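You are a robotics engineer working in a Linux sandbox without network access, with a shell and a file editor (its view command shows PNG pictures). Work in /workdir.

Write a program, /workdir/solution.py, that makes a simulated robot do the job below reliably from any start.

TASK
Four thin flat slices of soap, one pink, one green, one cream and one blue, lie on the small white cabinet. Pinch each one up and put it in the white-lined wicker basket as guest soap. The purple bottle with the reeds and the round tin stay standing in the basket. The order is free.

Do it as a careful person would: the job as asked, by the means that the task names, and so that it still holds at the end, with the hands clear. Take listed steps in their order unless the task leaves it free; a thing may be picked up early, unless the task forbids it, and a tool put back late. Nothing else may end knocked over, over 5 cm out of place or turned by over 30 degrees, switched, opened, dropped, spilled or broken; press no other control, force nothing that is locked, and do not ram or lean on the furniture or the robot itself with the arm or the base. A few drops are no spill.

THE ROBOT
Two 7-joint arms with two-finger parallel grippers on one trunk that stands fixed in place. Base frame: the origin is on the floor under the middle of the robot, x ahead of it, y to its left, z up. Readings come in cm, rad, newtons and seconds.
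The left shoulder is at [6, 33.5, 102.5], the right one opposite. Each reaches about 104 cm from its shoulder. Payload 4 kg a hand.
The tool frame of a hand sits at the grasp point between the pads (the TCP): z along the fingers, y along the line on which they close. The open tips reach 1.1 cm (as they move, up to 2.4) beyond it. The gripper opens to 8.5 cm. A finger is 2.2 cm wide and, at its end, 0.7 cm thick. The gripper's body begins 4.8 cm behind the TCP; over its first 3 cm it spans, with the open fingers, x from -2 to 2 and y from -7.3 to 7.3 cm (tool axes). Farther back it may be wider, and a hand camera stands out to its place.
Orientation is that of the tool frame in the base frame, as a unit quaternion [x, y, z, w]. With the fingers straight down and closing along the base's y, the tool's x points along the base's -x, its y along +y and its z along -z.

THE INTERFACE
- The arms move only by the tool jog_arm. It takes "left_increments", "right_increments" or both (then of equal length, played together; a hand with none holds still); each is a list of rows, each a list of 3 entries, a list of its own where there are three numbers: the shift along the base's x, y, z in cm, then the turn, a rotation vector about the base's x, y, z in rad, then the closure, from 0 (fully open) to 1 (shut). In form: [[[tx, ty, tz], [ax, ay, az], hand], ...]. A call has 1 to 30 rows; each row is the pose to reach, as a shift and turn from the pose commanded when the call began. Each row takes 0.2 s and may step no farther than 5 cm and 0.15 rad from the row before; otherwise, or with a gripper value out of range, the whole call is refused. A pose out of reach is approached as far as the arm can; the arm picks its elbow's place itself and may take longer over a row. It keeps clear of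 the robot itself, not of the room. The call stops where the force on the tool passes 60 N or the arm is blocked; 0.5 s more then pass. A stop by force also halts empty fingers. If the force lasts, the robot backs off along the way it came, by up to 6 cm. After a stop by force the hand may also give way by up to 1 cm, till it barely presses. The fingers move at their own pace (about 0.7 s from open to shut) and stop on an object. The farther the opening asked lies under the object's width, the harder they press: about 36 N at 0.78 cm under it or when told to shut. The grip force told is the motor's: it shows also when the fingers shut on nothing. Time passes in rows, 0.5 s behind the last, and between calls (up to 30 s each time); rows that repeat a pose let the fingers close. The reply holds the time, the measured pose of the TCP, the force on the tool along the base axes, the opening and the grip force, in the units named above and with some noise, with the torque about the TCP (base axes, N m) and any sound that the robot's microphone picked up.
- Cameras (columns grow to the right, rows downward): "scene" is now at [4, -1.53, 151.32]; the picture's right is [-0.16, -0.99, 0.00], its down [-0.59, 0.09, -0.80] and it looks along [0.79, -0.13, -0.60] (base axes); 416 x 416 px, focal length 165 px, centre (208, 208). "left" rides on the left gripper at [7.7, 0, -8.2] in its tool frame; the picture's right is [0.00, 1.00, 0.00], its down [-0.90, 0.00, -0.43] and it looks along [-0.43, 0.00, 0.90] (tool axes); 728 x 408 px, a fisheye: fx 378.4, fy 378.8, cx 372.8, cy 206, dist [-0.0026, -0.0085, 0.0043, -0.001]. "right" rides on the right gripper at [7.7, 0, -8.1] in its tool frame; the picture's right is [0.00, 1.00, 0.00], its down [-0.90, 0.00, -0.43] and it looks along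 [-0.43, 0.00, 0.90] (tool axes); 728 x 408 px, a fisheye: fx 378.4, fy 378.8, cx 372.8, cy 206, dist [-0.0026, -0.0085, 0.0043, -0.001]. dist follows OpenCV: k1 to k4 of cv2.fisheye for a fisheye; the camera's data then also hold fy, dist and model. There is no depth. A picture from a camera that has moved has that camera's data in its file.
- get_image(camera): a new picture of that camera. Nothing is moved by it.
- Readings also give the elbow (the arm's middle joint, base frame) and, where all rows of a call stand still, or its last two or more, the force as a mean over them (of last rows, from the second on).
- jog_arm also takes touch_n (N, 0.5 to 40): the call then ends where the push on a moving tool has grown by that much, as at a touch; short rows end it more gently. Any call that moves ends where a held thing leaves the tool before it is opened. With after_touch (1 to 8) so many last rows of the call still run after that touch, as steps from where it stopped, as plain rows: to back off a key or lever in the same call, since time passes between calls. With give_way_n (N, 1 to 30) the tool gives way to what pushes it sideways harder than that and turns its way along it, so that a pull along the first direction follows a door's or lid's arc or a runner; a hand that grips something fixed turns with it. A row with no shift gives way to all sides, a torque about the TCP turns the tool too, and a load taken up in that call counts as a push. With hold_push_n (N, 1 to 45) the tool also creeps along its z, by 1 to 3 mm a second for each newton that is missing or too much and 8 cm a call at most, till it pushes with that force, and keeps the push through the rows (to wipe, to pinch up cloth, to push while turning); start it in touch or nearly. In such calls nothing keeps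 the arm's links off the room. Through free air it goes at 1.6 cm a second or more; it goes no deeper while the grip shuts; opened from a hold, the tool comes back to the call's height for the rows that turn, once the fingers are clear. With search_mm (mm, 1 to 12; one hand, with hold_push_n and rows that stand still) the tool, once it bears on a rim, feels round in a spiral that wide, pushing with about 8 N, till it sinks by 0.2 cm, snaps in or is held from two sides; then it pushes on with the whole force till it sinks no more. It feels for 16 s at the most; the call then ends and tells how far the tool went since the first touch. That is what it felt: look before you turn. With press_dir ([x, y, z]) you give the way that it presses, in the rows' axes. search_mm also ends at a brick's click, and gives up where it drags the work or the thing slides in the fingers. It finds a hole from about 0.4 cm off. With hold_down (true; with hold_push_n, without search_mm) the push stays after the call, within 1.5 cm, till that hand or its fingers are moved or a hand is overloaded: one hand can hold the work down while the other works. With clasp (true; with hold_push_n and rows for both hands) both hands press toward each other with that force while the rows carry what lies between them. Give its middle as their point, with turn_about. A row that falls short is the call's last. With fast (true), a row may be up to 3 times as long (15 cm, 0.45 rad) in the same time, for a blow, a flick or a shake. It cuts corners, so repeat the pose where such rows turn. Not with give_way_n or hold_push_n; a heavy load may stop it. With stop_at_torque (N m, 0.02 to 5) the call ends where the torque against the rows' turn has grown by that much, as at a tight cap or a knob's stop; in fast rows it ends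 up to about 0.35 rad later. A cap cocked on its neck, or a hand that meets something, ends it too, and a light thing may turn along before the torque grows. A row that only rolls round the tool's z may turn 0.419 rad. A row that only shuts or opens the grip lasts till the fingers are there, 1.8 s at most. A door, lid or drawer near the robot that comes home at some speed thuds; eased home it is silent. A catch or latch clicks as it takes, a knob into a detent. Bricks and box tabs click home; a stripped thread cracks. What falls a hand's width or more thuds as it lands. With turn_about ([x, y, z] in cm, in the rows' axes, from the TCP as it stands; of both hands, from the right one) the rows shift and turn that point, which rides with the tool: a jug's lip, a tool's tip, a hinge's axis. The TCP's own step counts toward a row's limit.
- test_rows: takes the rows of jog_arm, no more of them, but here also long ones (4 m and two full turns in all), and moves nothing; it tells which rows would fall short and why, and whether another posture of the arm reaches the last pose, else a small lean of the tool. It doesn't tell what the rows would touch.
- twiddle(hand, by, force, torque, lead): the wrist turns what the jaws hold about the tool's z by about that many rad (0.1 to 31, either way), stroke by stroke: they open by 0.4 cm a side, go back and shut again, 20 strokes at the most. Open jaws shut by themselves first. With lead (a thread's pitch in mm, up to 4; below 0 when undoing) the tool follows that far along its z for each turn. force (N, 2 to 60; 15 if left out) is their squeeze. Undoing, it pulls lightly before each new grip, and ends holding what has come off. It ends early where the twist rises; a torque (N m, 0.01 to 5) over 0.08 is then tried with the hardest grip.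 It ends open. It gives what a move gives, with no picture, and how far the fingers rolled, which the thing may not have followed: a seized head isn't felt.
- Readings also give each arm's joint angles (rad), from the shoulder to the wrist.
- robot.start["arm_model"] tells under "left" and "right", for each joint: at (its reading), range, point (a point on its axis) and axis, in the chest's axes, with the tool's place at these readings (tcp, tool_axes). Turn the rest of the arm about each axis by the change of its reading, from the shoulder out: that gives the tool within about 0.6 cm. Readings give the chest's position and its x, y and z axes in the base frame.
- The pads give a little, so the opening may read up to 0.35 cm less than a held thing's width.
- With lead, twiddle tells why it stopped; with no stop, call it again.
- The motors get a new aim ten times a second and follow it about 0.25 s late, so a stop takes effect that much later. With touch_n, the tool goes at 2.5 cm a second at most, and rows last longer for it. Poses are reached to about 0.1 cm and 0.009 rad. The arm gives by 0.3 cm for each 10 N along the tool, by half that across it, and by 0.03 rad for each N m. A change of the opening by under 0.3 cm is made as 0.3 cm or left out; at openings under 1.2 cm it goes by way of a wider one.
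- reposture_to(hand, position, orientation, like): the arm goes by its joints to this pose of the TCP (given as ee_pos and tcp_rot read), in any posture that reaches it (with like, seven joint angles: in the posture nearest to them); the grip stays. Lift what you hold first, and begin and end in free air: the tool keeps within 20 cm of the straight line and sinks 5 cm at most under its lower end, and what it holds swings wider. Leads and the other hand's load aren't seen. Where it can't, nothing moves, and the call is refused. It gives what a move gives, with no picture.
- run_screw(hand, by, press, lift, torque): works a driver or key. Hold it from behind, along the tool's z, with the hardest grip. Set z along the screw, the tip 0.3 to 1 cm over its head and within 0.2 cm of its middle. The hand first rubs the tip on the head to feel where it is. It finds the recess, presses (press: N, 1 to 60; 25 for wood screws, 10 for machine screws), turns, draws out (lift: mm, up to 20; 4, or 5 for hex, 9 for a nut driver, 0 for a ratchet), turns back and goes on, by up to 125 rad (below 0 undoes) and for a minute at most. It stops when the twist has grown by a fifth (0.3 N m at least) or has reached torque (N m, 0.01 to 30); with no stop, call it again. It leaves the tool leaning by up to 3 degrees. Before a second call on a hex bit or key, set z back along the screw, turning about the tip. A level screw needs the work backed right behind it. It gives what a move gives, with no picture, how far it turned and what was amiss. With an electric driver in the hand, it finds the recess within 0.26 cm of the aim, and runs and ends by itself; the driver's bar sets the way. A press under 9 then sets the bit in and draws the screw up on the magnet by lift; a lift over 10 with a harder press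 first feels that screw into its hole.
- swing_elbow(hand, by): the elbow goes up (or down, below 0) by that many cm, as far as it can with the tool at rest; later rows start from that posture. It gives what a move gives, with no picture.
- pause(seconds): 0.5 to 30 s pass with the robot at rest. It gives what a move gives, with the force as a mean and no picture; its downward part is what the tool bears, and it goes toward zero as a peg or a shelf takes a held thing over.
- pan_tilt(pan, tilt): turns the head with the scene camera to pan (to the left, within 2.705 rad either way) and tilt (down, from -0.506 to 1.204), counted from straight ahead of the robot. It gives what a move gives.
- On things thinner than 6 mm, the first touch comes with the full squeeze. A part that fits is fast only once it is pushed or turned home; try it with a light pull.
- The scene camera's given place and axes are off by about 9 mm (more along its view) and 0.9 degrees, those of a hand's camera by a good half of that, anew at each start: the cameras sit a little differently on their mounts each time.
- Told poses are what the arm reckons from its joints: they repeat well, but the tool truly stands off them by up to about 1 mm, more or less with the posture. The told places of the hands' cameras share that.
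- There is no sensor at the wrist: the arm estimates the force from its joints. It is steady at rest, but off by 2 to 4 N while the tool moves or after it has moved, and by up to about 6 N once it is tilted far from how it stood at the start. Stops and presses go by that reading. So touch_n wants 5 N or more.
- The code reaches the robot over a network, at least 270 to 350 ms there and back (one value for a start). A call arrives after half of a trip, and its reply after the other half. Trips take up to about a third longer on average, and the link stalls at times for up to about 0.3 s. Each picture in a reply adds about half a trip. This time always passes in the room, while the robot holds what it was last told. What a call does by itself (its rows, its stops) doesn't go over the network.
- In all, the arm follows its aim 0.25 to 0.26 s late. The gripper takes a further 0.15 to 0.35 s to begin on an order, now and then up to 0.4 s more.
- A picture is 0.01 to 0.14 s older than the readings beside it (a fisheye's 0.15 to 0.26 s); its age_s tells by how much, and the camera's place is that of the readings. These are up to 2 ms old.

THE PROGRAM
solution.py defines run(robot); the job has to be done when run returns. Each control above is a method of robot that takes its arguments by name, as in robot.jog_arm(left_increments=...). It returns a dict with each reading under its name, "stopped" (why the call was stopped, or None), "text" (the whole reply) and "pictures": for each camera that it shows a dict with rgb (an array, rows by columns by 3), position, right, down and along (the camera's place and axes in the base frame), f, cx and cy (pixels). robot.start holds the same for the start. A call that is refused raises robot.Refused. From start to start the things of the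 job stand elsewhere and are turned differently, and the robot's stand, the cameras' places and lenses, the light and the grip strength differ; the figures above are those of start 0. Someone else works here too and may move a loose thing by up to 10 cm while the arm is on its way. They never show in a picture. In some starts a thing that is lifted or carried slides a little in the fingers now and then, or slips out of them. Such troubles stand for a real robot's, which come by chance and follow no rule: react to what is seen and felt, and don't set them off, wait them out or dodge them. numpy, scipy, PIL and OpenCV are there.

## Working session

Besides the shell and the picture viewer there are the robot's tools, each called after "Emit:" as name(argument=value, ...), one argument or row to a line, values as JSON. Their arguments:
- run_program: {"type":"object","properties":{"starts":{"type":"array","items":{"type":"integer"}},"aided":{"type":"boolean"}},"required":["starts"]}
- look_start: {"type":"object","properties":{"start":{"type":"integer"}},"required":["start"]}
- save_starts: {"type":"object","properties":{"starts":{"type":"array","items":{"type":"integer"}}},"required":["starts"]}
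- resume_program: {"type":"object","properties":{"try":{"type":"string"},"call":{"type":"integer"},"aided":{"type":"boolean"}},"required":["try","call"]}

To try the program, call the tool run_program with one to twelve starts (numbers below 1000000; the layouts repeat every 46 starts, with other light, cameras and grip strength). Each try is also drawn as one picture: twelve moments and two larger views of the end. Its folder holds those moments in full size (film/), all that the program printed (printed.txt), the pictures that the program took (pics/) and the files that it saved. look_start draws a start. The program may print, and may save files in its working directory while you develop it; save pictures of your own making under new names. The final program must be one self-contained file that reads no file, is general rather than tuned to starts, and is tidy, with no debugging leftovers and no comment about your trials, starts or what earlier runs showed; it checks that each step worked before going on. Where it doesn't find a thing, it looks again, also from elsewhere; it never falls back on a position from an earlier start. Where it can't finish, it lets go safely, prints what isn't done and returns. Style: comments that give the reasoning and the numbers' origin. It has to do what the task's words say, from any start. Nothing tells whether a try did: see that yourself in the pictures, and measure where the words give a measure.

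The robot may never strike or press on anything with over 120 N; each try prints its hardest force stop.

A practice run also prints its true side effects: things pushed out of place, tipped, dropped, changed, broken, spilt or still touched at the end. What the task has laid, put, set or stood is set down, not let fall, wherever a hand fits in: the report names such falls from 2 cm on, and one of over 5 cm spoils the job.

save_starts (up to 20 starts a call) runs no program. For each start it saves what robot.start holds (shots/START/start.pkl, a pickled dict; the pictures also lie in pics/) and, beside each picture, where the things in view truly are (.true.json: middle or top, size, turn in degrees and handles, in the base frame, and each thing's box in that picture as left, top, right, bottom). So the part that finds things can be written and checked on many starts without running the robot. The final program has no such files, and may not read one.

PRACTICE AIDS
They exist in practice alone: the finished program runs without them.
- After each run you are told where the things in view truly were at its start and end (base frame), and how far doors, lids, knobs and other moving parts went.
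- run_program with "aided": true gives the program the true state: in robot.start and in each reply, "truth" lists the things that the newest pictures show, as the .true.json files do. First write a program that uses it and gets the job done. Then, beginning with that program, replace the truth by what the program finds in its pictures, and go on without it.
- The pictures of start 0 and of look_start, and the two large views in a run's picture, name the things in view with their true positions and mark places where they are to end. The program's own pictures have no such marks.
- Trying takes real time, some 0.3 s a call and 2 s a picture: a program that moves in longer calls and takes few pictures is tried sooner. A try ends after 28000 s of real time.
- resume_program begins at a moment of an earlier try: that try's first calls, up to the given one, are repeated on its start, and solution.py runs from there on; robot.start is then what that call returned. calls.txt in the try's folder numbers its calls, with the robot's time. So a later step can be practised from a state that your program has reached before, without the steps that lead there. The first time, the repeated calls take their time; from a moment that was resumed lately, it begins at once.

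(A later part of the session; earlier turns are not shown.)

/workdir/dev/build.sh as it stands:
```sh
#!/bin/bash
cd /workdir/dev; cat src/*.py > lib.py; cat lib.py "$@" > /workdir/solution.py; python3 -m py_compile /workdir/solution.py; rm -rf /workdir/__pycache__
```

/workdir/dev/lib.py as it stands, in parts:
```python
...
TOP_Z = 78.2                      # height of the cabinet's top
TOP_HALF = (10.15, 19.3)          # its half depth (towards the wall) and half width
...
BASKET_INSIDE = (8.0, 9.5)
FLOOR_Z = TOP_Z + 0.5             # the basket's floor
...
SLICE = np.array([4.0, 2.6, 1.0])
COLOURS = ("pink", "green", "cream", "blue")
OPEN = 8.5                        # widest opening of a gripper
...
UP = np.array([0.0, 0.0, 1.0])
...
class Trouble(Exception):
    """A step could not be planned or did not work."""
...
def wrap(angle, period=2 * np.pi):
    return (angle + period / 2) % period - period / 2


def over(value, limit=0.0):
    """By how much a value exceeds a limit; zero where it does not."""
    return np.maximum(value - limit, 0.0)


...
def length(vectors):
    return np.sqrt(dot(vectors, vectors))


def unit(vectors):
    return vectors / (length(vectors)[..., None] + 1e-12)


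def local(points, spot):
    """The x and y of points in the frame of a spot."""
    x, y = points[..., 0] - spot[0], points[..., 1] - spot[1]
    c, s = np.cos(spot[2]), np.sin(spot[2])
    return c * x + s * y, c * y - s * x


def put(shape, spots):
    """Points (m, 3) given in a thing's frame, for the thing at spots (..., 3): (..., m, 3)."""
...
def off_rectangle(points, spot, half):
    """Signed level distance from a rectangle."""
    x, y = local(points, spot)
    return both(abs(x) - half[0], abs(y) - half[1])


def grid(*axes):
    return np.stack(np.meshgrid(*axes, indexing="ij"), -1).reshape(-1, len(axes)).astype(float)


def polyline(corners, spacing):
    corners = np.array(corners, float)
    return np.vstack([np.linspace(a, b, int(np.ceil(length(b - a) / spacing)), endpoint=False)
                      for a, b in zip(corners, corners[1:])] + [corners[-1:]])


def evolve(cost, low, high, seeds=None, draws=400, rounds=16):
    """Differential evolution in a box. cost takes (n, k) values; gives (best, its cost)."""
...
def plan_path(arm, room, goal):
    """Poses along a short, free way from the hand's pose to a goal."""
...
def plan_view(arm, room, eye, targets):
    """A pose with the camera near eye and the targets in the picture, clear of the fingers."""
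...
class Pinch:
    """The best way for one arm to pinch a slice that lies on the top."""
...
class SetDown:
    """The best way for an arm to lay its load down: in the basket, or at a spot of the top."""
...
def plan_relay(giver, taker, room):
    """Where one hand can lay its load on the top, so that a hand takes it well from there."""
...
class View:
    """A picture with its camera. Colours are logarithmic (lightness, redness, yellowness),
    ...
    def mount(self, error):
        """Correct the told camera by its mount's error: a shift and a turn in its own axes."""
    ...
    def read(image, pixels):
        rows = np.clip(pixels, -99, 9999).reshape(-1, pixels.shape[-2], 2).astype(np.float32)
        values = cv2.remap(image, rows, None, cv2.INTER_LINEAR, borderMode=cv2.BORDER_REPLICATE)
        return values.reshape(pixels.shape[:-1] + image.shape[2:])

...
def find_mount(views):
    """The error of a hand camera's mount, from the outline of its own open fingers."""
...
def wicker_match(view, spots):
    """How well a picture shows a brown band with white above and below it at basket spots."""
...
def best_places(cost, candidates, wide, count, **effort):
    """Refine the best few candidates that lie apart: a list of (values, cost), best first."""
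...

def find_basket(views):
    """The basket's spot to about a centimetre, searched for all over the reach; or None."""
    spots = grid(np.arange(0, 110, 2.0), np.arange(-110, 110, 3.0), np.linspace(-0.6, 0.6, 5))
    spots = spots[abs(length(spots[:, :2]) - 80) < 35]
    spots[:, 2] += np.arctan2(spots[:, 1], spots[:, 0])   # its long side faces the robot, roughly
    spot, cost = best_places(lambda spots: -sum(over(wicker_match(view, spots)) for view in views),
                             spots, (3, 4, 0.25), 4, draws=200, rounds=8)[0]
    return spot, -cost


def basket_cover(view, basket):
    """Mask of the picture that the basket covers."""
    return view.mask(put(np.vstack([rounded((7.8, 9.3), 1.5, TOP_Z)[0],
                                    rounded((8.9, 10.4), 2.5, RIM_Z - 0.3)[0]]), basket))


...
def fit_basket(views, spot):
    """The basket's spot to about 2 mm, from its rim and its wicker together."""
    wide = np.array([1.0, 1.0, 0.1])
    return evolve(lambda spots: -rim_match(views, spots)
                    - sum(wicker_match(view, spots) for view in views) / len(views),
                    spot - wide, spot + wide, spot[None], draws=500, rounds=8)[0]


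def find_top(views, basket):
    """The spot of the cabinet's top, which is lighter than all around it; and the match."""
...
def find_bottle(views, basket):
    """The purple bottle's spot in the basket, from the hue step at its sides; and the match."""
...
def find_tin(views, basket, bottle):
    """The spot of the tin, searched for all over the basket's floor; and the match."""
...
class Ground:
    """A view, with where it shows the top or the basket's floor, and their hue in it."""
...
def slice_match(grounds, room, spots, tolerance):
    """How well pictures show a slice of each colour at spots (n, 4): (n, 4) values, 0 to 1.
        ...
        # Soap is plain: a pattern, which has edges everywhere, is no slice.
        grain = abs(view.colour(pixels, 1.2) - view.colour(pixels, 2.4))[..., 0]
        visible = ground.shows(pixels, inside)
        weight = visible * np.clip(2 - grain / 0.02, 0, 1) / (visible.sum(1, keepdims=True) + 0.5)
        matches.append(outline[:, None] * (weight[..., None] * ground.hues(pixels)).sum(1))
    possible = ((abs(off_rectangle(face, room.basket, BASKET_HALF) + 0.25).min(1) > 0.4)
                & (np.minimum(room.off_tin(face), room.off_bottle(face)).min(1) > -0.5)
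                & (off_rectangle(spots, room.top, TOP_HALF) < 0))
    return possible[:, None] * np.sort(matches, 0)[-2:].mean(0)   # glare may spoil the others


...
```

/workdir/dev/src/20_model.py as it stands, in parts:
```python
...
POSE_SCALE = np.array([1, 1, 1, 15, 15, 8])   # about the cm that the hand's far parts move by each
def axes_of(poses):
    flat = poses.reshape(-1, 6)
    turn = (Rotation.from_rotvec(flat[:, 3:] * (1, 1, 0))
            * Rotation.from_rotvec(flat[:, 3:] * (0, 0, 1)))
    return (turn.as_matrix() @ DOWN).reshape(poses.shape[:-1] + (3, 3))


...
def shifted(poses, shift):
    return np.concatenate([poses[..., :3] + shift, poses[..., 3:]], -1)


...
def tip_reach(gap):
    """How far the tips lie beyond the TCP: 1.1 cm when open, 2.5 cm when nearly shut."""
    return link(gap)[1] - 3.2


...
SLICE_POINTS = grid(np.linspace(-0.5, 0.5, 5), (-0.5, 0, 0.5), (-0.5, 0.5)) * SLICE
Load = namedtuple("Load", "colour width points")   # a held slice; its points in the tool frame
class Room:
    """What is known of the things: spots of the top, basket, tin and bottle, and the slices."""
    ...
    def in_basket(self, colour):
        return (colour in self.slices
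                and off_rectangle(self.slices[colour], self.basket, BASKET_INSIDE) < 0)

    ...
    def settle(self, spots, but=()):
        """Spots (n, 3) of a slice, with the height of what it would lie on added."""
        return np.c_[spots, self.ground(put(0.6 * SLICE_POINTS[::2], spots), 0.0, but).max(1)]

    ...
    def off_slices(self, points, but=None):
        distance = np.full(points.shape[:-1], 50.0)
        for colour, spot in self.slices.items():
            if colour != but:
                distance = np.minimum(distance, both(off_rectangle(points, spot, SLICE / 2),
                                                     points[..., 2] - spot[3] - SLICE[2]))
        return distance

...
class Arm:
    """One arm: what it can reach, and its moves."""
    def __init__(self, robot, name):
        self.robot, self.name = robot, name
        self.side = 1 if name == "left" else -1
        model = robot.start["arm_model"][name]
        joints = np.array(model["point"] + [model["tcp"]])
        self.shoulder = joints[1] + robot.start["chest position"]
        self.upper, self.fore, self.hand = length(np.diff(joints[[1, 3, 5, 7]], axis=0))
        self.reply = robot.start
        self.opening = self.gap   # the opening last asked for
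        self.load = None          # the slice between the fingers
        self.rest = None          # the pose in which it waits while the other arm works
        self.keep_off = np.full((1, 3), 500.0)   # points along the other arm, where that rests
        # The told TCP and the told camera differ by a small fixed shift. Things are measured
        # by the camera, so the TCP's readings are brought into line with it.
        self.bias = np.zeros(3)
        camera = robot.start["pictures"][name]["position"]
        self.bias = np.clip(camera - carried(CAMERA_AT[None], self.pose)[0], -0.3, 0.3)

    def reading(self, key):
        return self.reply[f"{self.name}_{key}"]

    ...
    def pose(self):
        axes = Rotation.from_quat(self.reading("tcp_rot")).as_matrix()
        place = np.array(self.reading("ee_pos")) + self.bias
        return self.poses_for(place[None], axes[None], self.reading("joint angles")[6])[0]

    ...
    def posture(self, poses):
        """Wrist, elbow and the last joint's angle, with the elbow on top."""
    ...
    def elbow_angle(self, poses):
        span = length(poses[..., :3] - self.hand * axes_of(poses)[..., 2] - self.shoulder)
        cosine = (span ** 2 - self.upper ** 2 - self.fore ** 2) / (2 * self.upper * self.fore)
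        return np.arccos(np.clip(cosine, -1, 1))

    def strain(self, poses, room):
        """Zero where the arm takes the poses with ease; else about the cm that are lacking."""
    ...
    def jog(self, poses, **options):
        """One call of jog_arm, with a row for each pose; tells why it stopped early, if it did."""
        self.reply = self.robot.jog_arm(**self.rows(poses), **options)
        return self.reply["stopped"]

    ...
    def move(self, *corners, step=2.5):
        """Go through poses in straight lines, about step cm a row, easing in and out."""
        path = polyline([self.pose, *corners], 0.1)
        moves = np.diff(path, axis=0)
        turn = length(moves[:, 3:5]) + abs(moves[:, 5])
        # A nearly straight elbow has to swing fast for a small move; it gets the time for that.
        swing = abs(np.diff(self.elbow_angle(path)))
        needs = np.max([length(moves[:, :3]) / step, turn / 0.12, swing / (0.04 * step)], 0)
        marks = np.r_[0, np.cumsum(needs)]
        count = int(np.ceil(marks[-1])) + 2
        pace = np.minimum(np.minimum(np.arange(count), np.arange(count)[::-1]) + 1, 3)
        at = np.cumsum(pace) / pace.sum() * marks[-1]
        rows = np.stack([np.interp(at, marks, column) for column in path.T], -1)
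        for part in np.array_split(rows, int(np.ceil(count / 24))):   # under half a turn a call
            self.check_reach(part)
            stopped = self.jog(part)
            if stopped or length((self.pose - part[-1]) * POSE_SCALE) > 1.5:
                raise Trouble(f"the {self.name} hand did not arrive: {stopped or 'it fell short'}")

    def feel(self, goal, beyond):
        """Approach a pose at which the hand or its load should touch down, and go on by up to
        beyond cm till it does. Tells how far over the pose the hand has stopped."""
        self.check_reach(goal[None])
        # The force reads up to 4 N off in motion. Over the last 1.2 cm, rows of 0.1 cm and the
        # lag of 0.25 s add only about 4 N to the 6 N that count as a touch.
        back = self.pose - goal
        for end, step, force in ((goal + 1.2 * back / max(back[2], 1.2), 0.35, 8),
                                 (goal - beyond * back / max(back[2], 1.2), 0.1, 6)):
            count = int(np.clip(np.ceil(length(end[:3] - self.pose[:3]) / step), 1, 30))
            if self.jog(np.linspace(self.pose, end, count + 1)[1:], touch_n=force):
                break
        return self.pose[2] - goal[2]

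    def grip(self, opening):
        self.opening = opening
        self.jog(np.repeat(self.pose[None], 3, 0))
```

```bash
cd /workdir/dev && python3 - <<'E'
s=open('src/50_find.py').read()
old=s[s.index("    return possible[:, None] * np.sort"):]
new='''    # Glare or a thing in the way may spoil most pictures, so the best two decide.
    best = np.sort(matches, 0)[-2:]
    return possible[:, None] * np.maximum(best.mean(0), 0.85 * best[-1])


def find_slices(views, room, colours, inside=False, near=None):
    """The best spot and its match for each colour: on the top or inside the basket, and
    all over it or within 2 cm of a place."""
    grounds = [Ground(view, room) for view in views]
    half, middle = (BASKET_INSIDE, room.basket) if inside else (TOP_HALF, room.top)
    if near is not None:
        half, middle = (2, 2), near[:3]
    spots = put(grid(*(np.arange(-size, size + 0.1, 0.5) for size in half),
                     np.arange(10) * np.pi / 10), middle)
    spots = spots[(off_rectangle(spots, room.basket, BASKET_INSIDE) < 0) == inside]

    def match(spots, tolerance):
        return slice_match(grounds, room, room.settle(spots, but=colours), tolerance)

    rough = np.vstack([match(spots[i:i + 800], 0.2) for i in range(0, len(spots), 800)])
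    found, wide = {}, np.array([0.5, 0.5, 0.3])
    for colour in colours:
        column, fits = COLOURS.index(colour), []
        for _ in range(4):
            seed = spots[rough[:, column].argmax()]
            alike = abs(wrap(spots[:, 2] - seed[2], np.pi)) < 0.5
            rough[alike & (length(spots[:, :2] - seed[:2]) < 1), column] = -1
            fits.append(evolve(lambda spots: -match(spots, 0.08)[:, column], seed - wide,
                               seed + wide, seed[None], draws=150, rounds=4))
        spot, cost = min(fits, key=lambda fit: fit[1])
        found[colour] = room.settle(spot[None], but=colours)[0], -cost
    return found


'''
s=s.replace(old,new)
old=s[s.index("def find_basket"):s.index("def basket_cover")]
new='''def find_basket(views):
    """The basket's spot to about a centimetre, searched for all over the reach; and the match."""
    spots = grid(np.arange(0, 110, 2.0), np.arange(-110, 110, 3.0), np.linspace(-0.6, 0.6, 5))
    spots = spots[abs(length(spots[:, :2]) - 80) < 35]
    spots[:, 2] += np.arctan2(spots[:, 1], spots[:, 0])   # its long side faces the robot, roughly
    spot, cost = best_places(lambda spots: -sum(over(wicker_match(view, spots)) for view in views),
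                             spots, (3, 4, 0.25), 4, draws=500, rounds=12)[0]
    return spot, -cost


'''
s=s.replace(old,new)
open('src/50_find.py','w').write(s)
E
cat > src/60_job.py <<'E'
# --------------------------------------------------------------------------- the job
# A "station" is a place for a hand camera, then places that it should show; in the basket's frame.

FRONT = {"left": [(-28, 16, 112), (0, -20, 79), (0, 14, 79)],
         "right": [(-28, -24, 112), (0, -20, 79), (0, 14, 79)]}
OVER_TOP = [[(-15, -17, 103), (0, -20, 79), (0, -2, 82)],
            [(-3, -16, 110), (0, -20, 79), (0, 0, 82)],
            [(-15, 15, 103), (0, 14, 79), (0, -2, 82)],
            [(-2, 13, 110), (0, 14, 79), (0, -4, 82)]]
OVER_BASKET = [[(-3, 4, 112), (0, 10, 84), (0, -10, 84)],
               [(0, 6.5, 104), (4, 4, 80), (-4, 4, 80)],
               [(-4, -5, 110), (-4, -5, 80), (4, -5, 80)]]
ROUND_BASKET = [[(-22, 0, 102), (-12, -8, 79), (-12, 8, 79)],
                [(4, -18, 104), (10, -10, 79), (4, -20, 79)],
                [(4, 17, 104), (10, 9, 79), (4, 14, 79)]]

BASKET_MATCH = 0.8   # the basket gives over 1.1, wood or cloth about half of that
PART_MATCH = 0.3     # the top, the bottle and the tin show half of their outline or more
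RELAY_COST = 2.0     # what a plan must gain to be worth a second pinch
HOPELESS = 12.0      # a plan that costs more has the hand in something, or out of reach
TRIES = 6            # failed steps after which a slice is left alone


class Job:
    def __init__(self, robot):
        self.robot, self.room = robot, Room()
        self.arms = [Arm(robot, name) for name in ("left", "right")]
        self.active = self.arms[0]
        self.mounts = {}            # arm: the error of its camera's mount
        self.failures = Counter()   # by colour, and by (colour, arm, quarter) of a pinch
        self.relays = Counter()     # how often each slice was handed over
        self.missing = set()        # slices that no station shows

    # ----- looking

    def other(self, arm):
        return self.arms[arm is self.arms[0]]

    def park(self, arm):
        if arm.rest is not None and length(arm.pose[:3] - arm.rest[:3]) > 3:
            poses = np.repeat(arm.rest[None], 13, 0)
            poses[:, 5] = arm.pose[5] + np.linspace(-1.5, 1.5, 13)
            costs = 10 * arm.strain(poses, self.room) + abs(poses[:, 5] - arm.pose[5])
            arm.move(*plan_path(arm, self.room, poses[costs.argmin()]))

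    def go(self, arm, pose):
        """One arm works at a time; the other waits at its side of the cabinet."""
        self.park(self.other(arm))
        self.active = arm
        arm.move(*plan_path(arm, self.room, pose))

    def look(self, arm):
        view = View(self.robot.get_image(camera=arm.name)["pictures"][arm.name], arm.gap)
        view.mount(self.mounts.get(arm, np.zeros(6)))
        return view

    def look_from(self, station, arms=None):
        eye, *targets = put(station, self.room.basket)
        plans = {arm: plan_view(arm, self.room, eye, np.array(targets))
                 for arm in arms or self.arms}
        arm = min(plans, key=lambda arm: plans[arm][1] + 0.05 * length(arm.shoulder - eye)
                  + 0.5 * (arm is not self.active))
        self.go(arm, plans[arm][0])
        return self.look(arm)

    def locate(self):
        """Find the basket roughly from where the hands are, and settle where they will wait."""
        pictures = self.robot.start["pictures"]
        views = [View(pictures["scene"])] + [View(pictures[arm.name], arm.gap) for arm in self.arms]
        spot, match = find_basket(views)
        ahead = np.arctan2(*sum(arm.pose for arm in self.arms)[1::-1])
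        for pan in (0.0, 0.5, -0.5):
            if match > BASKET_MATCH:
                break
            # The hands may hide it from the head, and their own cameras look too far down.
            for arm in self.arms:
                left = np.array([-np.sin(ahead), np.cos(ahead)])
                arm.move(arm.pose + np.r_[4 * arm.side * left, 2, -0.15 * left, 0])
            self.robot.pan_tilt(pan=float(ahead + pan), tilt=0.75)
            scene = View(self.robot.get_image(camera="scene")["pictures"]["scene"])
            spot, match = find_basket([scene] + [self.look(arm) for arm in self.arms])
        if match <= BASKET_MATCH:
            raise Trouble("the basket is not to be seen")
        self.room.basket = spot
        # 41 cm from its shoulder an arm is at ease. The left one stays short of the clothes.
        for arm, aim in zip(self.arms, put([(-20, 30, 0), (-20, -48, 0)], spot)):
            out = unit((aim - arm.shoulder) * (1, 1, 0))
            arm.rest = np.r_[arm.shoulder + 41 * out + 6 * UP, 0, 0, 0]
            self.other(arm).keep_off = polyline([arm.rest[:3], *arm.posture(arm.rest)[:2]], 10)

    def survey(self, attempt):
        """Measure the basket, the top, the bottle and the tin, then find the slices.
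        Each new attempt looks from somewhat other places."""
        room, views = self.room, []
        aside = np.outer((1, 0, 0), (-2, 3 * (-1) ** attempt, -2)) * min(attempt, 3)
        for arm in self.arms:
            views.append(self.look_from(FRONT[arm.name] + aside, [arm]))
            if arm not in self.mounts:
                first = View(self.robot.start["pictures"][arm.name], OPEN)
                self.mounts[arm] = find_mount([first, views[-1]])
                views[-1].mount(self.mounts[arm])
        spot, match = find_basket(views)   # only from the front does much of the wicker show
        if match < BASKET_MATCH:
            raise Trouble("the hands' cameras do not show the basket")
        room.basket = spot
        views += [self.look_from(station + aside) for station in OVER_TOP + OVER_BASKET[:1]]
        room.basket = fit_basket(views, spot)
        (top, a), (bottle, b) = find_top(views, room.basket), find_bottle(views, room.basket)
        tin, c = find_tin(views[2:], room.basket, bottle)
        if min(a, b, c) < PART_MATCH:
            raise Trouble("the top, the bottle or the tin does not show clearly")
        room.top, room.bottle, room.tin, room.slices = top, bottle, tin, {}
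        self.note(views, COLOURS)

    def note(self, views, colours, inside=False, near=None):
        """Enter those slices in the room that the pictures show, and tell which they are."""
        seen = []
        for colour, (spot, match) in find_slices(views, self.room, colours, inside, near).items():
            # A slice in full view gives 0.6 to 0.8. Cream has hardly a hue of its own, so the
            # top's corners come up to 0.4 for it, and the lining's folds to 0.5.
            if match > (0.35 if colour != "cream" else 0.58 if inside else 0.48):
                self.room.slices[colour] = spot
                seen.append(colour)
        return seen

    def search(self, colour):
        """Look for a slice from one station after another, the nearest to the hand first."""
        room, views, place = self.room, [], self.active.pose[:2]
        stations = sorted(OVER_TOP + OVER_BASKET, key=lambda station: length(
            put(station, room.basket)[:2, :2].mean(0) - place))
        for station in stations + ROUND_BASKET:
            views.append(self.look_from(station))
            outside = [other for other in COLOURS if not room.in_basket(other)]
            if colour in self.note(views[-3:], outside) or self.note(views[-3:], [colour], True):
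                return True
        return False

    def check_basket(self, view):
        """From over the basket the tin shows best; if it is not in its place, measure anew."""
        room = self.room
        tin, match = find_tin([view], room.basket, room.bottle)
        if match < PART_MATCH or length(tin[:2] - room.tin[:2]) > 1.0:
            room.tin = None
            raise Trouble("the basket or the tin is not where it was")

    # ----- handling

    def laying_costs(self):
        """What it would cost each arm to lay the next slice in the basket."""
        load = Load(None, SLICE[1], SLICE_POINTS + (tip_reach(SLICE[1]) - SLICE[2] / 2) * UP)
        return {arm: SetDown(arm, self.room, load).cost for arm in self.arms}

    def choose(self, colours):
        """The easiest pinch. Slices that are hemmed in get room as the others go."""
        laying = self.laying_costs()
        pinches = [Pinch(arm, self.room, colour, self.room.slices[colour], [quarter])
                   for arm in self.arms for colour in colours for quarter in range(4)]
        return min(pinches, key=lambda pinch: (
            pinch.cost + min(laying[pinch.arm], min(laying.values()) + RELAY_COST)
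            + 0.5 * self.failures[pinch.colour, pinch.arm, pinch.quarter]))

    def aim(self, pinch):
        """Hover over the slice and look again, since anything may have moved meanwhile.
        Gives the corrected pinch, or None if the slice is elsewhere."""
        room, arm, colour = self.room, pinch.arm, pinch.colour
        arm.opening = pinch.opening
        self.go(arm, pinch.hover)
        view = self.look(arm)
        del room.slices[colour]
        if not self.note([view], [colour], near=pinch.spot):
            raise Trouble(f"the {colour} slice is not where it was")
        spot = room.slices[colour]
        spot[2] = pinch.spot[2] + wrap(spot[2] - pinch.spot[2], np.pi)
        better = Pinch(arm, room, colour, spot, [pinch.quarter])
        if length((spot - pinch.spot)[:3] * (1, 1, 3)) > 1.0 or better.cost > pinch.cost + 2:
            raise Trouble(f"the {colour} slice lies otherwise than thought")
        return better

    def take(self, pinch):
        room, arm, colour = self.room, pinch.arm, pinch.colour
        if length((pinch.hover - arm.pose) * POSE_SCALE) > 1.5:
            self.go(arm, pinch.hover)
        try:
            if arm.feel(pinch.pose, 0.5) > 0.5:
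                del room.slices[colour]
                raise Trouble(f"a finger came down on something by the {colour} slice")
            # The tips swing forward as they close; rise by that, and by the arm's give.
            rise = tip_reach(pinch.width) - tip_reach(pinch.opening) + 0.1
            arm.move(shifted(arm.pose, rise * UP))
            arm.grip(pinch.width - 0.8)   # 0.8 cm under the width gives the full force
            if abs(arm.gap - pinch.width) > 0.45:
                arm.grip(pinch.opening)
                del room.slices[colour]
                raise Trouble(f"the fingers did not close squarely on the {colour} slice")
            # The pads have centred the slice between them and turned it parallel to them.
            axes = axes_of(arm.pose)
            yaw = np.arctan2(-axes[0, 1], axes[1, 1]) + pinch.quarter * np.pi / 2
            points = put(SLICE_POINTS + pinch.middle[2] * UP, np.r_[pinch.spot[:2], yaw])
            points = (points - arm.pose[:3]) @ axes
            arm.load = Load(colour, pinch.width, points - points.mean(0) * (0, 1, 0))
            del room.slices[colour]
        finally:
            arm.withdraw(shifted(arm.pose, 0.5 * UP), pinch.hover)

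    def lay(self, arm, down):
        """Set the load down by feel, and open the fingers only once it bears on something."""
        colour = arm.load.colour
        try:
            pile = down.spot[3] - (FLOOR_Z if down.inside else TOP_Z)
            early = arm.feel(down.pose, 0.8 + pile)
            arm.check_load()
            if early > 1.5:   # more than a slide in the fingers or one more slice would explain
                raise Trouble(f"the {colour} slice met something on its way down")
            arm.move(shifted(arm.pose, 0.08 * UP))
            arm.load = None
            arm.grip(down.opening)
        finally:
            arm.withdraw(down.hover)

    def lay_on_top(self, arm, taker):
        room, colour = self.room, arm.load.colour
        down = plan_relay(arm, taker, room)
        self.go(arm, down.hover)
        self.note([self.look(arm)], [other for other in room.slices if not room.in_basket(other)])
        if room.off_slices(np.r_[down.spot[:2], TOP_Z]) < 2.8:
            raise Trouble("another slice lies where this one was to go")
        self.lay(arm, down)
        room.slices[colour] = down.spot

    def deliver(self, arm):
        """Lay the load in the basket, or on the top if it gets in much better after a new pinch."""
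        room, colour = self.room, arm.load.colour
        down, laying = SetDown(arm, room, arm.load), self.laying_costs()
        best = min(laying, key=laying.get)
        if (down.cost > min(laying[best] + RELAY_COST * (1 + self.relays[colour]), HOPELESS)
                or self.failures[colour] >= TRIES):
            self.lay_on_top(arm, best)
            self.failures[colour] += self.relays[colour]
            self.relays[colour] += 1
            return
        self.go(arm, down.hover)
        self.check_basket(self.look(arm))
        self.lay(arm, down)
        if not self.search(colour):
            print(f"The {colour} slice was let go in the basket, but does not show clearly there.")
            room.slices[colour] = down.spot

    def top_is_clear(self):
        return not self.note([self.look_from(station) for station in OVER_TOP[::-2]], COLOURS)

    def work(self):
        """Do whatever step the state of things calls for, till none is left."""
        room = self.room
        self.locate()
        while self.failures[None] < TRIES:
            holder = next((arm for arm in self.arms if arm.load), None)
            todo = [colour for colour in COLOURS if not room.in_basket(colour)
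                    and colour not in self.missing and self.failures[colour] < TRIES]
            lost = [colour for colour in todo if colour not in room.slices]
            blame = [None]
            try:
                if room.tin is None:
                    self.survey(self.failures[None])
                elif holder:
                    blame = [holder.load.colour if holder.load.colour in todo else None]
                    self.deliver(holder)
                elif lost:
                    blame = lost[:1]
                    if not self.search(lost[0]):
                        self.missing.add(lost[0])
                elif todo:
                    pinch = self.choose(todo)
                    blame = [pinch.colour, (pinch.colour, pinch.arm, pinch.quarter)]
                    if pinch.cost > HOPELESS:
                        raise Trouble(f"no hand gets at the {pinch.colour} slice")
                    self.take(self.aim(pinch))
                elif not all(map(room.in_basket, COLOURS)) or self.top_is_clear():
                    return
                else:
                    raise Trouble("a slice still lies on the top")
            except (Trouble, self.robot.Refused) as trouble:
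                print(f"Trouble: {trouble}.")
                self.failures.update(blame)

    def finish(self):
        """Put down what is still held, take the hands away and tell what is not done."""
        for arm in (self.active, self.other(self.active)):
            try:
                if arm.load and self.room.tin is not None:
                    self.lay_on_top(arm, arm)
                self.park(arm)
            except (Trouble, self.robot.Refused) as trouble:
                print(f"The {arm.name} hand is not clear: {trouble}.")
        left = [colour for colour in COLOURS if not self.room.in_basket(colour)]
        print(f"Not in the basket: {', '.join(left)}." if left else "All four are in the basket.")


def run(robot):
    job = Job(robot)
    try:
        job.work()
    except (Trouble, robot.Refused) as trouble:
        print(f"Cannot go on: {trouble}.")
    finally:
        job.finish()
E
python3 - <<'E'
s=open('/workdir/dev/src/20_model.py').read()
s=s.replace('''            stopped = self.jog(part)
            if stopped or''','''            stopped = self.jog(part)
            self.check_load()
            if stopped or''')
s=s.replace('''    def feel(self, goal''','''    def withdraw(self, *corners):
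        """Back out of a narrow place slowly, and all the way even if the load is lost."""
        try:
            self.move(*corners, step=1.0)
        except Trouble:
            self.move(corners[-1], step=1.0)
            raise

    def check_load(self):
        """Fingers that have lost their slice close by the 0.8 cm that they were pressing in."""
        if self.load and self.reply["stopped"]:
            self.grip(self.opening)   # a stop comes before they have had the time for that
        if self.load and self.gap < self.load.width - 0.5:
            colour, self.load = self.load.colour, None
            raise Trouble(f"the {colour} slice slipped out of the fingers")

    def feel(self, goal''')
s+="\n\n"
open('/workdir/dev/src/20_model.py','w').write(s)
E
cat > hook.py <<'E'


# ------------------------------------------------------------------ dev logging (not in the final file)
import pickle, time, traceback, builtins
np.set_printoptions(precision=2,suppress=True,linewidth=220)
LOG=open('log.txt','w'); JL=open('jog.txt','w'); SH=[]; T={}; ST=dict(t=0,tag='',held=None)
def log(*a): builtins.print('%6.1f'%ST['t'],*a,file=LOG,flush=True)
def print(*a): builtins.print('%d'%ST['t'],*a); log('PRINT',*a)
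def tsp(k): o=T[k]; return np.array([*o['centre'][:2],np.radians(o['yaw'])])
def terr(spot,k):
    if k not in T: return ''
    e=spot[:3]-tsp(k); return 'err %.2f/%.2f'%(length(e[:2]),abs(wrap(e[2],np.pi)))+(' dz %.1f tilt %s'%(spot[3]+.5-T[k]['centre'][2],T[k].get('tilt')) if len(spot)>3 else '')
def tnote(r):
    if 'truth' not in r: return
    from itertools import combinations
    old=dict(T); so=[o for o in r['truth'] if o['name']=='soap end']
    if so and (len(so)==4 or all(c in T for c in COLOURS)):
        cs=COLOURS if len(so)==4 else min(combinations(COLOURS,len(so)),key=lambda cs:sum(min(3-(c==ST['held']),length(np.array(T[c]['centre'])-o['centre'])) for c,o in zip(cs,so)))
        T.update(zip(cs,so))
    for o in r['truth']:
        k={'wicker basket':'basket','patterned tin':'tin','reed diffuser bottle':'bottle'}.get(o['name'])
        if k and 'centre' in o: T[k]=o
    for k in old:
        if k!=ST['held'] and length(np.array(old[k]['centre'])-T[k]['centre'])>.25: log('   MOVED',k,old[k]['centre'],old[k]['yaw'],'->',T[k]['centre'],T[k]['yaw'],T[k].get('tilt'))
class Spy:
    def __init__(s,r): s.r=r; s.start=r.start; s.Refused=r.Refused; tnote(r.start)
    def __getattr__(s,n):
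        def f(**k):
            r=getattr(s.r,n)(**k); ST['t']=r.get('time_s',ST['t'])
            if n=='get_image': tnote(r)
            if n=='test_rows' and 'every row' not in r['text']: log('   TEST',r['text'][:300])
            if r.get('stopped') and 'touch_n' not in k: log('   STOP',r['stopped'])
            if 'sound' in r: log('   SOUND',r['sound'])
            extra=[x for x in r if x not in s.start and x not in('stopped','text','pictures')]
            if extra and n=='jog_arm': builtins.print('extra',{x:r[x] for x in extra},file=JL)
            return r
        return f
def wrapm(cls,name,after=None,before=None):
    f=getattr(cls,name)
    def g(*a,**k):
        if before: before(*a,**k)
        r=f(*a,**k)
        if after: after(r,*a,**k)
        return r
    setattr(cls,name,g)
def wrapf(name,after):
    f=globals()[name]
    def g(*a,**k): r=f(*a,**k); after(r,*a,**k); return r
    globals()[name]=g
def _j(r,s,poses,**k):
    m=s.pose-poses[-1]; builtins.print(s.name,len(poses),'t',s.reply['time_s'],'to',poses[-1],'miss %.2f %.3f'%(length(m[:3]),length(m[3:])),np.array(s.reading('joint angles')),'model %.2f %.2f'%(s.elbow_angle(poses[-1]),s.posture(poses[-1])[2]),'gap',s.gap,s.reading('contact_force'),k or '',r or '',file=JL,flush=True)
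wrapm(Arm,'jog',_j)
wrapm(Arm,'feel',lambda r,s,g,b: log('   feel %.2f'%r,s.reading('contact_force'),'gap',s.gap,(s.reply['stopped'] or 'NO TOUCH')[:60]))
wrapm(Arm,'grip',lambda r,s,o: log('   grip %.1f ->'%o,s.gap,s.reading('gripper_force')))
def _l(v,s,a):
    SH.append(dict(cam=a.name,tag=ST['tag'],t=ST['t'],pic=dict(v.picture),gap=a.gap,pose=a.pose,truth=dict(T),room=pickle.loads(pickle.dumps(s.room.__dict__))))
    if a.load and a.load.colour in T: log('   inhand',(np.array(T[a.load.colour]['centre'])-a.pose[:3])@axes_of(a.pose)-a.load.points.mean(0),'tilt',T[a.load.colour]['tilt'],'gap',a.gap)
wrapm(Job,'look',_l)
def tag(t,*a): ST['tag']=t; log(t,*a)
wrapm(Job,'survey',lambda r,s,n: log('   basket',s.room.basket,terr(s.room.basket,'basket'),'mounts',*s.mounts.values()),lambda s,n: tag('survey'))
wrapm(Job,'search',None,lambda s,c: tag('search '+c))
wrapm(Job,'top_is_clear',None,lambda s: tag('final'))
def _a(s,p): ST['held']=None; tag('hover '+p.colour,p.arm.name,'q',p.quarter,'cost %.2f'%p.cost,p.spot,np.degrees(p.pose[3:]).round())
wrapm(Job,'aim',None,_a)
def _t(s,p): ST['held']=p.colour; log('take cost %.2f'%p.cost,np.degrees(p.pose[3:]).round())
wrapm(Job,'take',None,_t)
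wrapm(Job,'deliver',None,lambda s,a: tag('over '+a.load.colour))
wrapm(Job,'laying_costs',lambda r,s: log('   laying',np.array(list(r.values()))))
wrapm(Job,'lay',None,lambda s,a,d: log('lay',a.name,'inside' if d.inside else 'RELAY','cost %.2f'%d.cost,np.array(local(d.spot,s.room.basket)),d.spot,np.degrees(d.pose[3:]).round()))
wrapf('find_slices',lambda r,v,room,c,inside=False,near=None: log('   #%d'%(len(SH)-1),'in' if inside else 'near' if near is not None else 'top',*['%s %.2f %s %s |'%(k,m,sp[:3] if m>.33 else '',terr(sp,k) if m>.33 else '') for k,(sp,m) in r.items()]))
for _n,_k in (('find_basket','basket'),('find_top','top'),('find_bottle','bottle'),('find_tin','tin')):
    wrapf(_n,lambda r,*a,_k=_k: log('   '+_k,r[0],'%.2f'%r[1],terr(r[0],_k)))
wrapf('plan_view',lambda r,a,*x: builtins.print('view',a.name,r[0],'%.1f'%r[1],file=JL))
wrapm(Job,'finish',lambda r,s: pickle.dump({a.name:m for a,m in s.mounts.items()},open('mount.pkl','wb')))
_run=run
def run(robot):
    try: _run(Spy(robot))
    except Exception: log(traceback.format_exc()); raise
    finally:
        pickle.dump(SH,open('shots.pkl','wb'))
        for k in T: log('END',k,T[k]['centre'],T[k]['yaw'],T[k].get('tilt'))
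E
./build.sh hook.py && python3 -c "
import ast,sys;ast.parse(open('/workdir/solution.py').read())" && python3 -m pyflakes lib.py; df -h /workdir | tail -1
```

```text
/dev/vda        252G  2.1G   80G   3% /
python3.13: No module named pyflakes
```

Emit:
run_program(
  starts=[0,2],
  aided=true,
)

```text
start 0: the program ran to its end; ended at 734 s after 327 calls; force stops 0; side effects: none; picture: runs/012_start0/film.png
truly, at the start (base frame, cm): soap end middle [74.8, -15.5, 78.7], turned -2.0 degrees; wicker basket top [71.5, 4.5, 78.7], turned 0.0 degrees; soap end middle [65.4, -13.0, 78.7], turned 143.0 degrees; soap end middle [71.8, -10.2, 78.7], turned 20.0 degrees; soap end middle [69.0, 16.7, 78.7], turned 90.0 degrees; diffuser flower middle [75.1, -0.6, 88.9], turned -20.0 degrees
truly, at the end (base frame, cm): soap end middle [75.0, 11.0, 79.2], turned 80.0 degrees; wicker basket top [72.0, 4.9, 78.7], turned -1.0 degrees; soap end middle [78.1, 9.8, 79.2], turned 79.0 degrees; soap end middle [74.7, 11.4, 80.2], turned -6.0 degrees; soap end middle [71.6, 11.4, 79.2], turned 88.0 degrees; hair band middle [55.8, 54.5, 85.0], its own corners [[52.5, 54.3, 75.0], [56.7, 54.0, 74.6], [58.7, 55.8, 78.0], [54.2, 55.6, 77.5]], 11% lying open; sweatshirt middle [66.9, 61.8, 98.8], its own corners (two of the hem, then the upper outer ends) [[55.8, 74.8, 58.0], [78.8, 48.5, 69.1], [80.8, 70.3, 127.8], [69.2, 80.3, 126.9]], the middle of its top edge [73.8, 73.8, 127.8], 25% lying open; basin tap lever middle [75.0, -54.8, 92.1], turned to -0.0 degrees (shut 0.0, open 25.0); toothbrush middle [80.7, -41.9, 89.9], turned -23.0 degrees; tap head middle [79.3, -54.8, 90.9], turned to -0.0 degrees (shut -40.0, open 40.0); toothbrush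 middle [81.5, -38.1, 90.0], turned -59.0 degrees; toothbrush middle [82.5, -41.9, 89.8], turned 29.0 degrees; tongue cleaner middle [82.7, -37.0, 91.3], turned 1.0 degrees; soap pump middle [79.4, -63.6, 93.5], slid to -0.0 (shut 0.0, open 1.1); toothbrush holder middle [80.2, -39.5, 84.9], turned 0.0 degrees; pop-up plug middle [63.9, -54.5, 71.7], slid to -0.0 (shut 0.0, open 1.1)
truly, parts that move: basin tap lever turns from 0 (shut) to 25 (open) degrees: -0 at the start, -0 to -0 on the way, -0 at the end; tap head turns from -40 (shut) to 40 (open) degrees: -0 at the start, -0 to -0 on the way, -0 at the end; soap pump slides from 0 (shut) to 11 (open) mm: -0 at the start, -0 to -0 on the way, -0 at the end; pop-up plug slides from 0 (shut) to 11 (open) mm: -0 at the start, -0 to -0 on the way, -0 at the end
191 Trouble: the basket or the tin is not where it was.
451 Trouble: the basket or the tin is not where it was.
539 Trouble: the basket or the tin is not where it was.
733 Not in the basket: green.

start 2: the program ran to its end; ended at 470 s after 220 calls; force stops 0; side effects: none; picture: runs/012_start2/film.png
truly, at the start (base frame, cm): soap end middle [91.4, -18.2, 78.7], turned 117.0 degrees; soap end middle [77.2, -12.7, 78.7], turned -179.0 degrees; soap end middle [89.1, -9.8, 78.7], turned -13.0 degrees; soap end middle [84.2, 16.7, 78.7], turned 90.0 degrees
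truly, at the end (base frame, cm): soap end middle [89.0, 11.1, 80.7], turned 99.0 degrees; soap end middle [91.4, 9.9, 79.2], turned -106.0 degrees; soap end middle [88.0, 10.9, 79.2], turned -89.0 degrees; soap end middle [91.7, 10.1, 80.2], turned 99.0 degrees; hair band middle [65.8, 54.5, 85.0], its own corners [[62.5, 54.3, 75.0], [66.7, 54.0, 74.6], [68.7, 55.8, 78.0], [64.2, 55.6, 77.5]], 11% lying open; sweatshirt middle [76.9, 61.8, 98.8], its own corners (two of the hem, then the upper outer ends) [[65.8, 74.8, 58.0], [88.8, 48.5, 69.1], [90.8, 70.3, 127.8], [79.2, 80.3, 126.9]], the middle of its top edge [83.8, 73.8, 127.8], 25% lying open; basin tap lever middle [85.0, -54.8, 92.1], turned to -0.0 degrees (shut 0.0, open 25.0)
truly, parts that move: basin tap lever turns from 0 (shut) to 25 (open) degrees: -0 at the start, -0 to -0 on the way, -0 at the end; pop-up plug slides from 0 (shut) to 11 (open) mm: -0 at the start, -0 to -0 on the way, -0 at the end
469 All four are in the basket.
```

```bash
cd /workdir/runs && cut -c1-250 012_start0/log.txt | tr -s ' '
```

```text
 0.0 basket [71.19 3.88 0.02] 2.04 
 0.0 survey
 24.0 basket [71.66 4.62 0.04] 2.64 err 0.20/0.01
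 72.1 top [73.27 -0.32 0.01] 0.47 
 72.1 bottle [75.44 0.65 0. ] 0.44 err 0.16/0.35
 72.1 tin [70.49 6.09 -0.19] 0.66 err 0.10/0.02
 72.1 #6 top pink 0.74 [ 74.83 -15.4 -0.02] err 0.10/0.01 dz 0.0 tilt 0 | green 0.75 [ 65.55 -12.77 2.5 ] err 0.27/0.01 dz 0.0 tilt 0 | cream 0.64 [65.53 17.28 -0.06] err 28.19/0.41 dz 0.0 tilt 0 | blue 0.68 [68.56 17.07 1.6 ] err 0.57/0.03 
 72.1 basket [71.59 4.63 0.04] err 0.16/0.01 mounts [-0.55 0.08 0.27 0. -0. 0. ] [ 0.06 0.35 -0.9 0. 0. 0.01]
 72.1 laying [0.32 0.36]
 72.1 hover green right q 0 cost 0.00 [ 65.55 -12.77 2.5 78.2 ] [ 1. 1. -217.]
 91.3 #7 near green 0.68 [ 65.19 -12.84 2.56] err 0.27/0.06 dz 0.0 tilt 0 |
 91.3 take cost 0.00 [ 1. 2. -214.]
 100.0 feel -0.09 [0.0, -2.0, 2.1] gap 3.84 stopped in row 18 (right hand): the force on the tool change
 103.9 grip 1.8 -> 2.6 26.0
 106.8 over green
 106.8 laying [0.32 0.53]
 115.7 inhand [ 0.15 -0.19 0.09] tilt 30 gap 2.6
 115.7 tin [70.41 6.15 -0.21] 0.80 err 0.17/0.00
 115.7 lay right inside cost 0.52 [4.75 5.5 ] [76.09 10.33 1.34 78.7 ] [ -1. -30. -282.]
 128.2 feel -0.35 [-3.2, -0.9, 5.2] gap 2.6 NO TOUCH
 132.4 grip 3.2 -> 3.2 0.0
 136.3 search green
 150.3 #9 top pink 0.00 | green 0.02 | cream 0.45 [81.99 16.45 1.64] err 28.53/1.29 dz 0.0 tilt 0 | blue 0.49 [68.94 16.76 1.63] err 0.09/0.06 dz 0.0 tilt 0 |
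 150.3 #9 in green 0.79 [76.43 9.88 1.32] err 0.25/0.01 dz 0.0 tilt 0 |
 150.3 laying [0.78 0.85]
 150.3 hover pink right q 2 cost 0.02 [ 74.83 -15.4 -0.02 78.2 ] [ -0. -11. -181.]
 166.3 #10 near pink 0.80 [ 74.66 -15.33 -0.03] err 0.22/0.00 dz 0.0 tilt 0 |
 166.3 take cost 0.02 [ -0. -11. -182.]
 175.3 feel -0.08 [0.0, -1.6, 2.1] gap 3.8 stopped in row 18 (right hand): the force on the tool change
 179.3 grip 1.8 -> 2.6 31.8
 182.0 over pink
 182.0 laying [0.78 0.99]
 191.2 inhand [-0.21 0.22 -0.02] tilt 18 gap 2.6
 191.2 tin [73.9 4.83 0.88] 0.52 err 3.60/1.08
 191.2 PRINT Trouble: the basket or the tin is not where it was.
 191.2 survey
 223.6 inhand [-0.06 -0.27 -0.07] tilt 42 gap 2.6
 223.6 basket [71.73 4.58 0.05] 2.56 err 0.24/0.00
 238.7 inhand [-0.22 -0.03 -0.05] tilt 32 gap 2.6
 247.8 inhand [ 0.11 0.1 -0.06] tilt 18 gap 2.6
 276.3 top [73.47 -0.34 0. ] 0.51 
 276.3 bottle [75.49 0.69 0. ] 0.44 err 0.19/0.35
 276.3 tin [70.52 6.14 -0.19] 0.71 err 0.14/0.02
 276.3 #18 top pink 0.23 | green 0.03 | cream 0.64 [ 71.74 -10.25 0.33] err 0.07/0.02 dz 0.0 tilt 0 | blue 0.75 [68.94 16.87 1.59] err 0.18/0.02 dz 0.0 tilt 0 |
 276.3 basket [71.65 4.67 0.06] err 0.23/0.00 mounts [-0.55 0.08 0.27 0. -0. 0. ] [ 0.06 0.35 -0.9 0. 0. 0.01]
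 276.3 over pink
 276.3 laying [0.31 0.52]
 299.2 inhand [-0.24 0.22 -0.03] tilt 28 gap 2.6
 299.2 tin [70.23 6.2 -0.24] 0.71 err 0.34/0.03
 299.2 lay right inside cost 0.45 [4.69 6.29] [75.98 11.21 -1.48 78.7 ] [ 0. -25. -85.]
 310.9 feel 0.20 [0.9, 0.5, 1.1] gap 2.6 stopped in row 16 (right hand): the force on the tool change
 312.4 grip 1.8 -> 2.6 31.1
 316.1 grip 3.2 -> 3.2 0.0
 320.0 search pink
 334.6 MOVED green [76.6, 9.7, 79.2] 75.0 -> [77.2, 9.9, 79.2] 74.0 0
 334.6 MOVED tin [70.5, 6.0, 82.9] -12.0 -> [71.0, 6.5, 82.9] -13.0 0
 334.6 MOVED basket [71.5, 4.5, 82.6] 3.0 -> [71.9, 4.9, 82.6] 2.0 0
 334.6 MOVED bottle [75.5, 0.5, 84.1] -20.0 -> [75.8, 0.8, 84.1] -21.0 0
 334.6 #20 top pink 0.00 | green 0.01 | cream 0.44 [65.63 18.79 0.11] err 29.64/0.24 dz 0.0 tilt 0 | blue 0.29 |
 334.6 #20 in pink 0.81 [76.29 11.23 1.64] err 0.23/0.03 dz -1.0 tilt 0 |
 334.6 search green
 341.1 #21 top green 0.01 | cream 0.40 [82.49 13.56 1.98] err 26.05/1.51 dz 0.0 tilt 0 | blue 0.81 [68.85 17.21 1.59] err 0.34/0.01 dz 0.0 tilt 0 |
 341.1 #21 in green 0.17 |
 344.9 #22 top green 0.02 | cream 0.34 [81.93 16.79 1.84] err 28.83/1.49 dz 0.0 tilt 0 | blue 0.68 [68.85 17.21 1.59] err 0.34/0.01 dz 0.0 tilt 0 |
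 344.9 #22 in green 0.15 |
 351.5 #23 top green 0.02 | cream 0.37 [82.09 16.86 1.78] err 28.95/1.43 dz 0.0 tilt 0 | blue 0.68 [68.85 17.21 1.59] err 0.34/0.01 dz 0.0 tilt 0 |
 351.5 #23 in green 0.15 |
 358.2 #24 top green 0.02 | cream 0.37 [82.1 16.86 1.78] err 28.96/1.44 dz 0.0 tilt 0 | blue 0.37 [68.9 16.88 1.66] err 0.10/0.05 dz 0.0 tilt 0 |
 358.2 #24 in green 0.21 |
 364.9 #25 top green 0.03 | cream 0.56 [71.73 -9.89 0.33] err 0.32/0.01 dz 0.0 tilt 0 | blue 0.36 [68.88 16.87 1.65] err 0.13/0.04 dz 0.0 tilt 0 |
 364.9 #25 in green 0.21 |
 377.0 #26 top green 0.03 | cream 0.63 [ 71.47 -10.02 0.33] err 0.38/0.02 dz 0.0 tilt 0 | blue 0.37 [68.9 16.87 1.65] err 0.10/0.04 dz 0.0 tilt 0 |
 377.0 #26 in green 0.27 |
 387.3 #27 top green 0.03 | cream 0.63 [ 71.47 -10.02 0.32] err 0.37/0.02 dz 0.0 tilt 0 | blue 0.03 |
 387.3 #27 in green 0.27 |
 392.6 #28 top green 0.01 | cream 0.63 [ 71.47 -10.01 0.33] err 0.38/0.02 dz 0.0 tilt 0 | blue 0.24 |
 392.6 #28 in green 0.10 |
 404.4 #29 top green 0.01 | cream 0.62 [ 71.7 -10.21 0.36] err 0.11/0.01 dz 0.0 tilt 0 | blue 0.24 |
 404.4 #29 in green 0.10 |
 419.5 #30 top green 0.01 | cream 0.42 [71.49 -9.93 0.32] err 0.41/0.03 dz 0.0 tilt 0 | blue 0.68 [69.09 17.04 1.62] err 0.17/0.01 dz 0.0 tilt 0 |
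 419.5 #30 in green 0.23 |
 419.5 laying [0.79 0.95]
 419.5 hover blue left q 2 cost 0.04 [69.09 17.04 1.62 78.2 ] [-12. -0. 273.]
 428.7 #31 near blue 0.78 [69.06 17.02 1.64] err 0.14/0.03 dz 0.0 tilt 0 |
 428.7 take cost 0.05 [-12. -1. 273.]
 437.3 feel -0.05 [-0.2, 0.3, 4.6] gap 3.8 NO TOUCH
 441.1 grip 1.8 -> 2.6 31.8
 443.8 over blue
 443.8 laying [0.79 0.95]
 451.0 inhand [-0.12 -0.01 -0.06] tilt 12 gap 2.6
 451.0 tin [66.45 0.28 1.37] 0.58 err 7.62/1.55
 451.0 PRINT Trouble: the basket or the tin is not where it was.
 451.0 survey
 464.1 inhand [-0.04 -0.11 -0.05] tilt 17 gap 2.6
 476.1 basket [72.16 5.07 0.01] 2.65 err 0.31/0.03
 521.7 inhand [ 0.04 0.17 -0. ] tilt 38 gap 2.6
 525.9 inhand [ 0.03 0.19 -0.2 ] tilt 32 gap 2.6
 525.9 top [73.38 -0.33 0. ] 0.52 
 525.9 bottle [75.78 1. 0. ] 0.44 err 0.20/0.37
 525.9 tin [71.01 6.59 -0.22] 0.68 err 0.19/0.01
 525.9 #39 top pink 0.08 | green 0.03 | cream 0.64 [ 71.43 -10.01 0.34] err 0.41/0.01 dz 0.0 tilt 0 | blue 0.35 [63.43 14. 1.46] err 6.36/1.38 dz -27.9 tilt 32 |
 525.9 basket [71.95 5.1 0.02] err 0.20/0.02 mounts [-0.55 0.08 0.27 0. -0. 0. ] [ 0.06 0.35 -0.9 0. 0. 0.01]
 525.9 over blue
 525.9 laying [0.46 0.43]
 539.1 inhand [-0.17 0.05 -0.03] tilt 26 gap 2.6
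 539.1 tin [66.05 0.59 1.24] 0.69 err 7.63/1.47
 539.1 PRINT Trouble: the basket or the tin is not where it was.
 539.1 survey
 552.1 inhand [-0.03 -0.18 0.03] tilt 16 gap 2.6
 566.9 basket [72.18 4.7 0.01] 2.19 err 0.34/0.03
 603.5 inhand [ 0.03 0.11 -0.01] tilt 36 gap 2.6
 607.5 inhand [ 0.09 0.12 -0. ] tilt 35 gap 2.6
 607.5 top [73.31 -0.29 0. ] 0.53 
 607.5 bottle [75.78 0.94 0. ] 0.44 err 0.14/0.37
 607.5 tin [70.79 6.61 -0.23] 0.70 err 0.30/0.01
 607.5 #47 top pink 0.03 | green 0.02 | cream 0.63 [ 71.47 -10.01 0.33] err 0.39/0.02 dz 0.0 tilt 0 | blue 0.19 |
 607.5 basket [71.9 5.06 0.04] err 0.16/0.00 mounts [-0.55 0.08 0.27 0. -0. 0. ] [ 0.06 0.35 -0.9 0. 0. 0.01]
 607.5 over blue
 607.5 laying [0.45 0.45]
 620.3 inhand [-0.12 0.04 -0.02] tilt 25 gap 2.6
 620.3 tin [70.93 6.76 -0.25] 0.80 err 0.36/0.02
 620.3 lay left inside cost 0.40 [4.63 6.47] [76.28 11.71 -1.51 78.7 ] [ -1. -23. 273.]
 630.1 feel 1.45 [-0.2, 0.3, -1.9] gap 2.6 stopped in row 8 (left hand): the force on the tool changed 
 631.6 grip 1.8 -> 2.6 31.6
 635.4 grip 3.2 -> 3.2 0.0
 638.9 search blue
 648.4 MOVED pink [76.3, 11.0, 80.2] 92.0 -> [74.9, 11.0, 79.2] 80.0 0
 648.4 MOVED green [77.2, 9.9, 79.2] 74.0 -> [78.1, 9.8, 79.2] 79.0 0
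 648.4 #49 top pink 0.02 | green 0.02 | cream 0.46 [81.34 17.45 0.1 ] err 29.25/0.24 dz 0.0 tilt 0 | blue 0.00 |
 648.4 #49 in blue 0.80 [71.78 11.71 1.54] err 0.33/0.01 dz 0.0 tilt 0 |
 648.4 search pink
 654.8 #50 top pink 0.00 | green 0.03 | cream 0.37 [83.12 3.45 0.05] err 17.73/0.30 dz 0.0 tilt 0 |
 654.8 #50 in pink 0.68 [74.81 11.19 1.42] err 0.21/0.02 dz 0.0 tilt 0 |
 654.8 laying [1.86 1.97]
 654.8 hover cream right q 1 cost 0.35 [ 71.47 -10.01 0.33 78.2 ] [ 2. 1. -252.]
 668.9 #51 near cream 0.77 [ 71.77 -10.24 0.34] err 0.05/0.01 dz 0.0 tilt 0 |
 668.9 take cost 0.35 [ 2. 1. -251.]
 677.8 feel -0.06 [-0.4, -1.1, 4.4] gap 5.2 NO TOUCH
 682.3 grip 3.2 -> 4.0 24.9
 685.0 over cream
 685.0 laying [1.86 2.03]
 694.0 inhand [-0.07 -0.22 0. ] tilt 24 gap 4.0
 694.0 tin [70.89 6.59 -0.24] 0.82 err 0.22/0.01
 694.0 lay right inside cost 2.35 [2.75 6.28] [74.4 11.45 3.03 79.7 ] [ 0. -23. -276.]
 705.9 feel -0.21 [0.8, 1.0, 3.0] gap 4.0 stopped in row 21 (right hand): the force on the tool change
 707.4 grip 3.2 -> 4.0 25.2
 711.1 grip 4.6 -> 4.6 0.1
 714.8 search cream
 728.5 MOVED blue [71.9, 11.4, 79.2] 88.0 -> [71.6, 11.4, 79.2] 88.0 0
 728.5 #53 top green 0.00 | cream 0.45 [81.99 16.75 1.75] err 9.04/1.29 dz -1.5 tilt 0 |
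 728.5 #53 in cream 0.79 [74.54 11.51 -0.08] err 0.20/0.03 dz 0.0 tilt 0 |
 733.9 PRINT Not in the basket: green.
 733.9 END pink [75.0, 11.0, 79.2] 80.0 0
 733.9 END green [78.1, 9.8, 79.2] 79.0 0
 733.9 END cream [74.7, 11.4, 80.2] -6.0 0
 733.9 END blue [71.6, 11.4, 79.2] 88.0 0
 733.9 END tin [71.0, 6.4, 82.9] -13.0 0
 733.9 END basket [72.0, 4.9, 82.6] 2.0 0
 733.9 END bottle [75.9, 0.8, 84.1] -21.0 0
```

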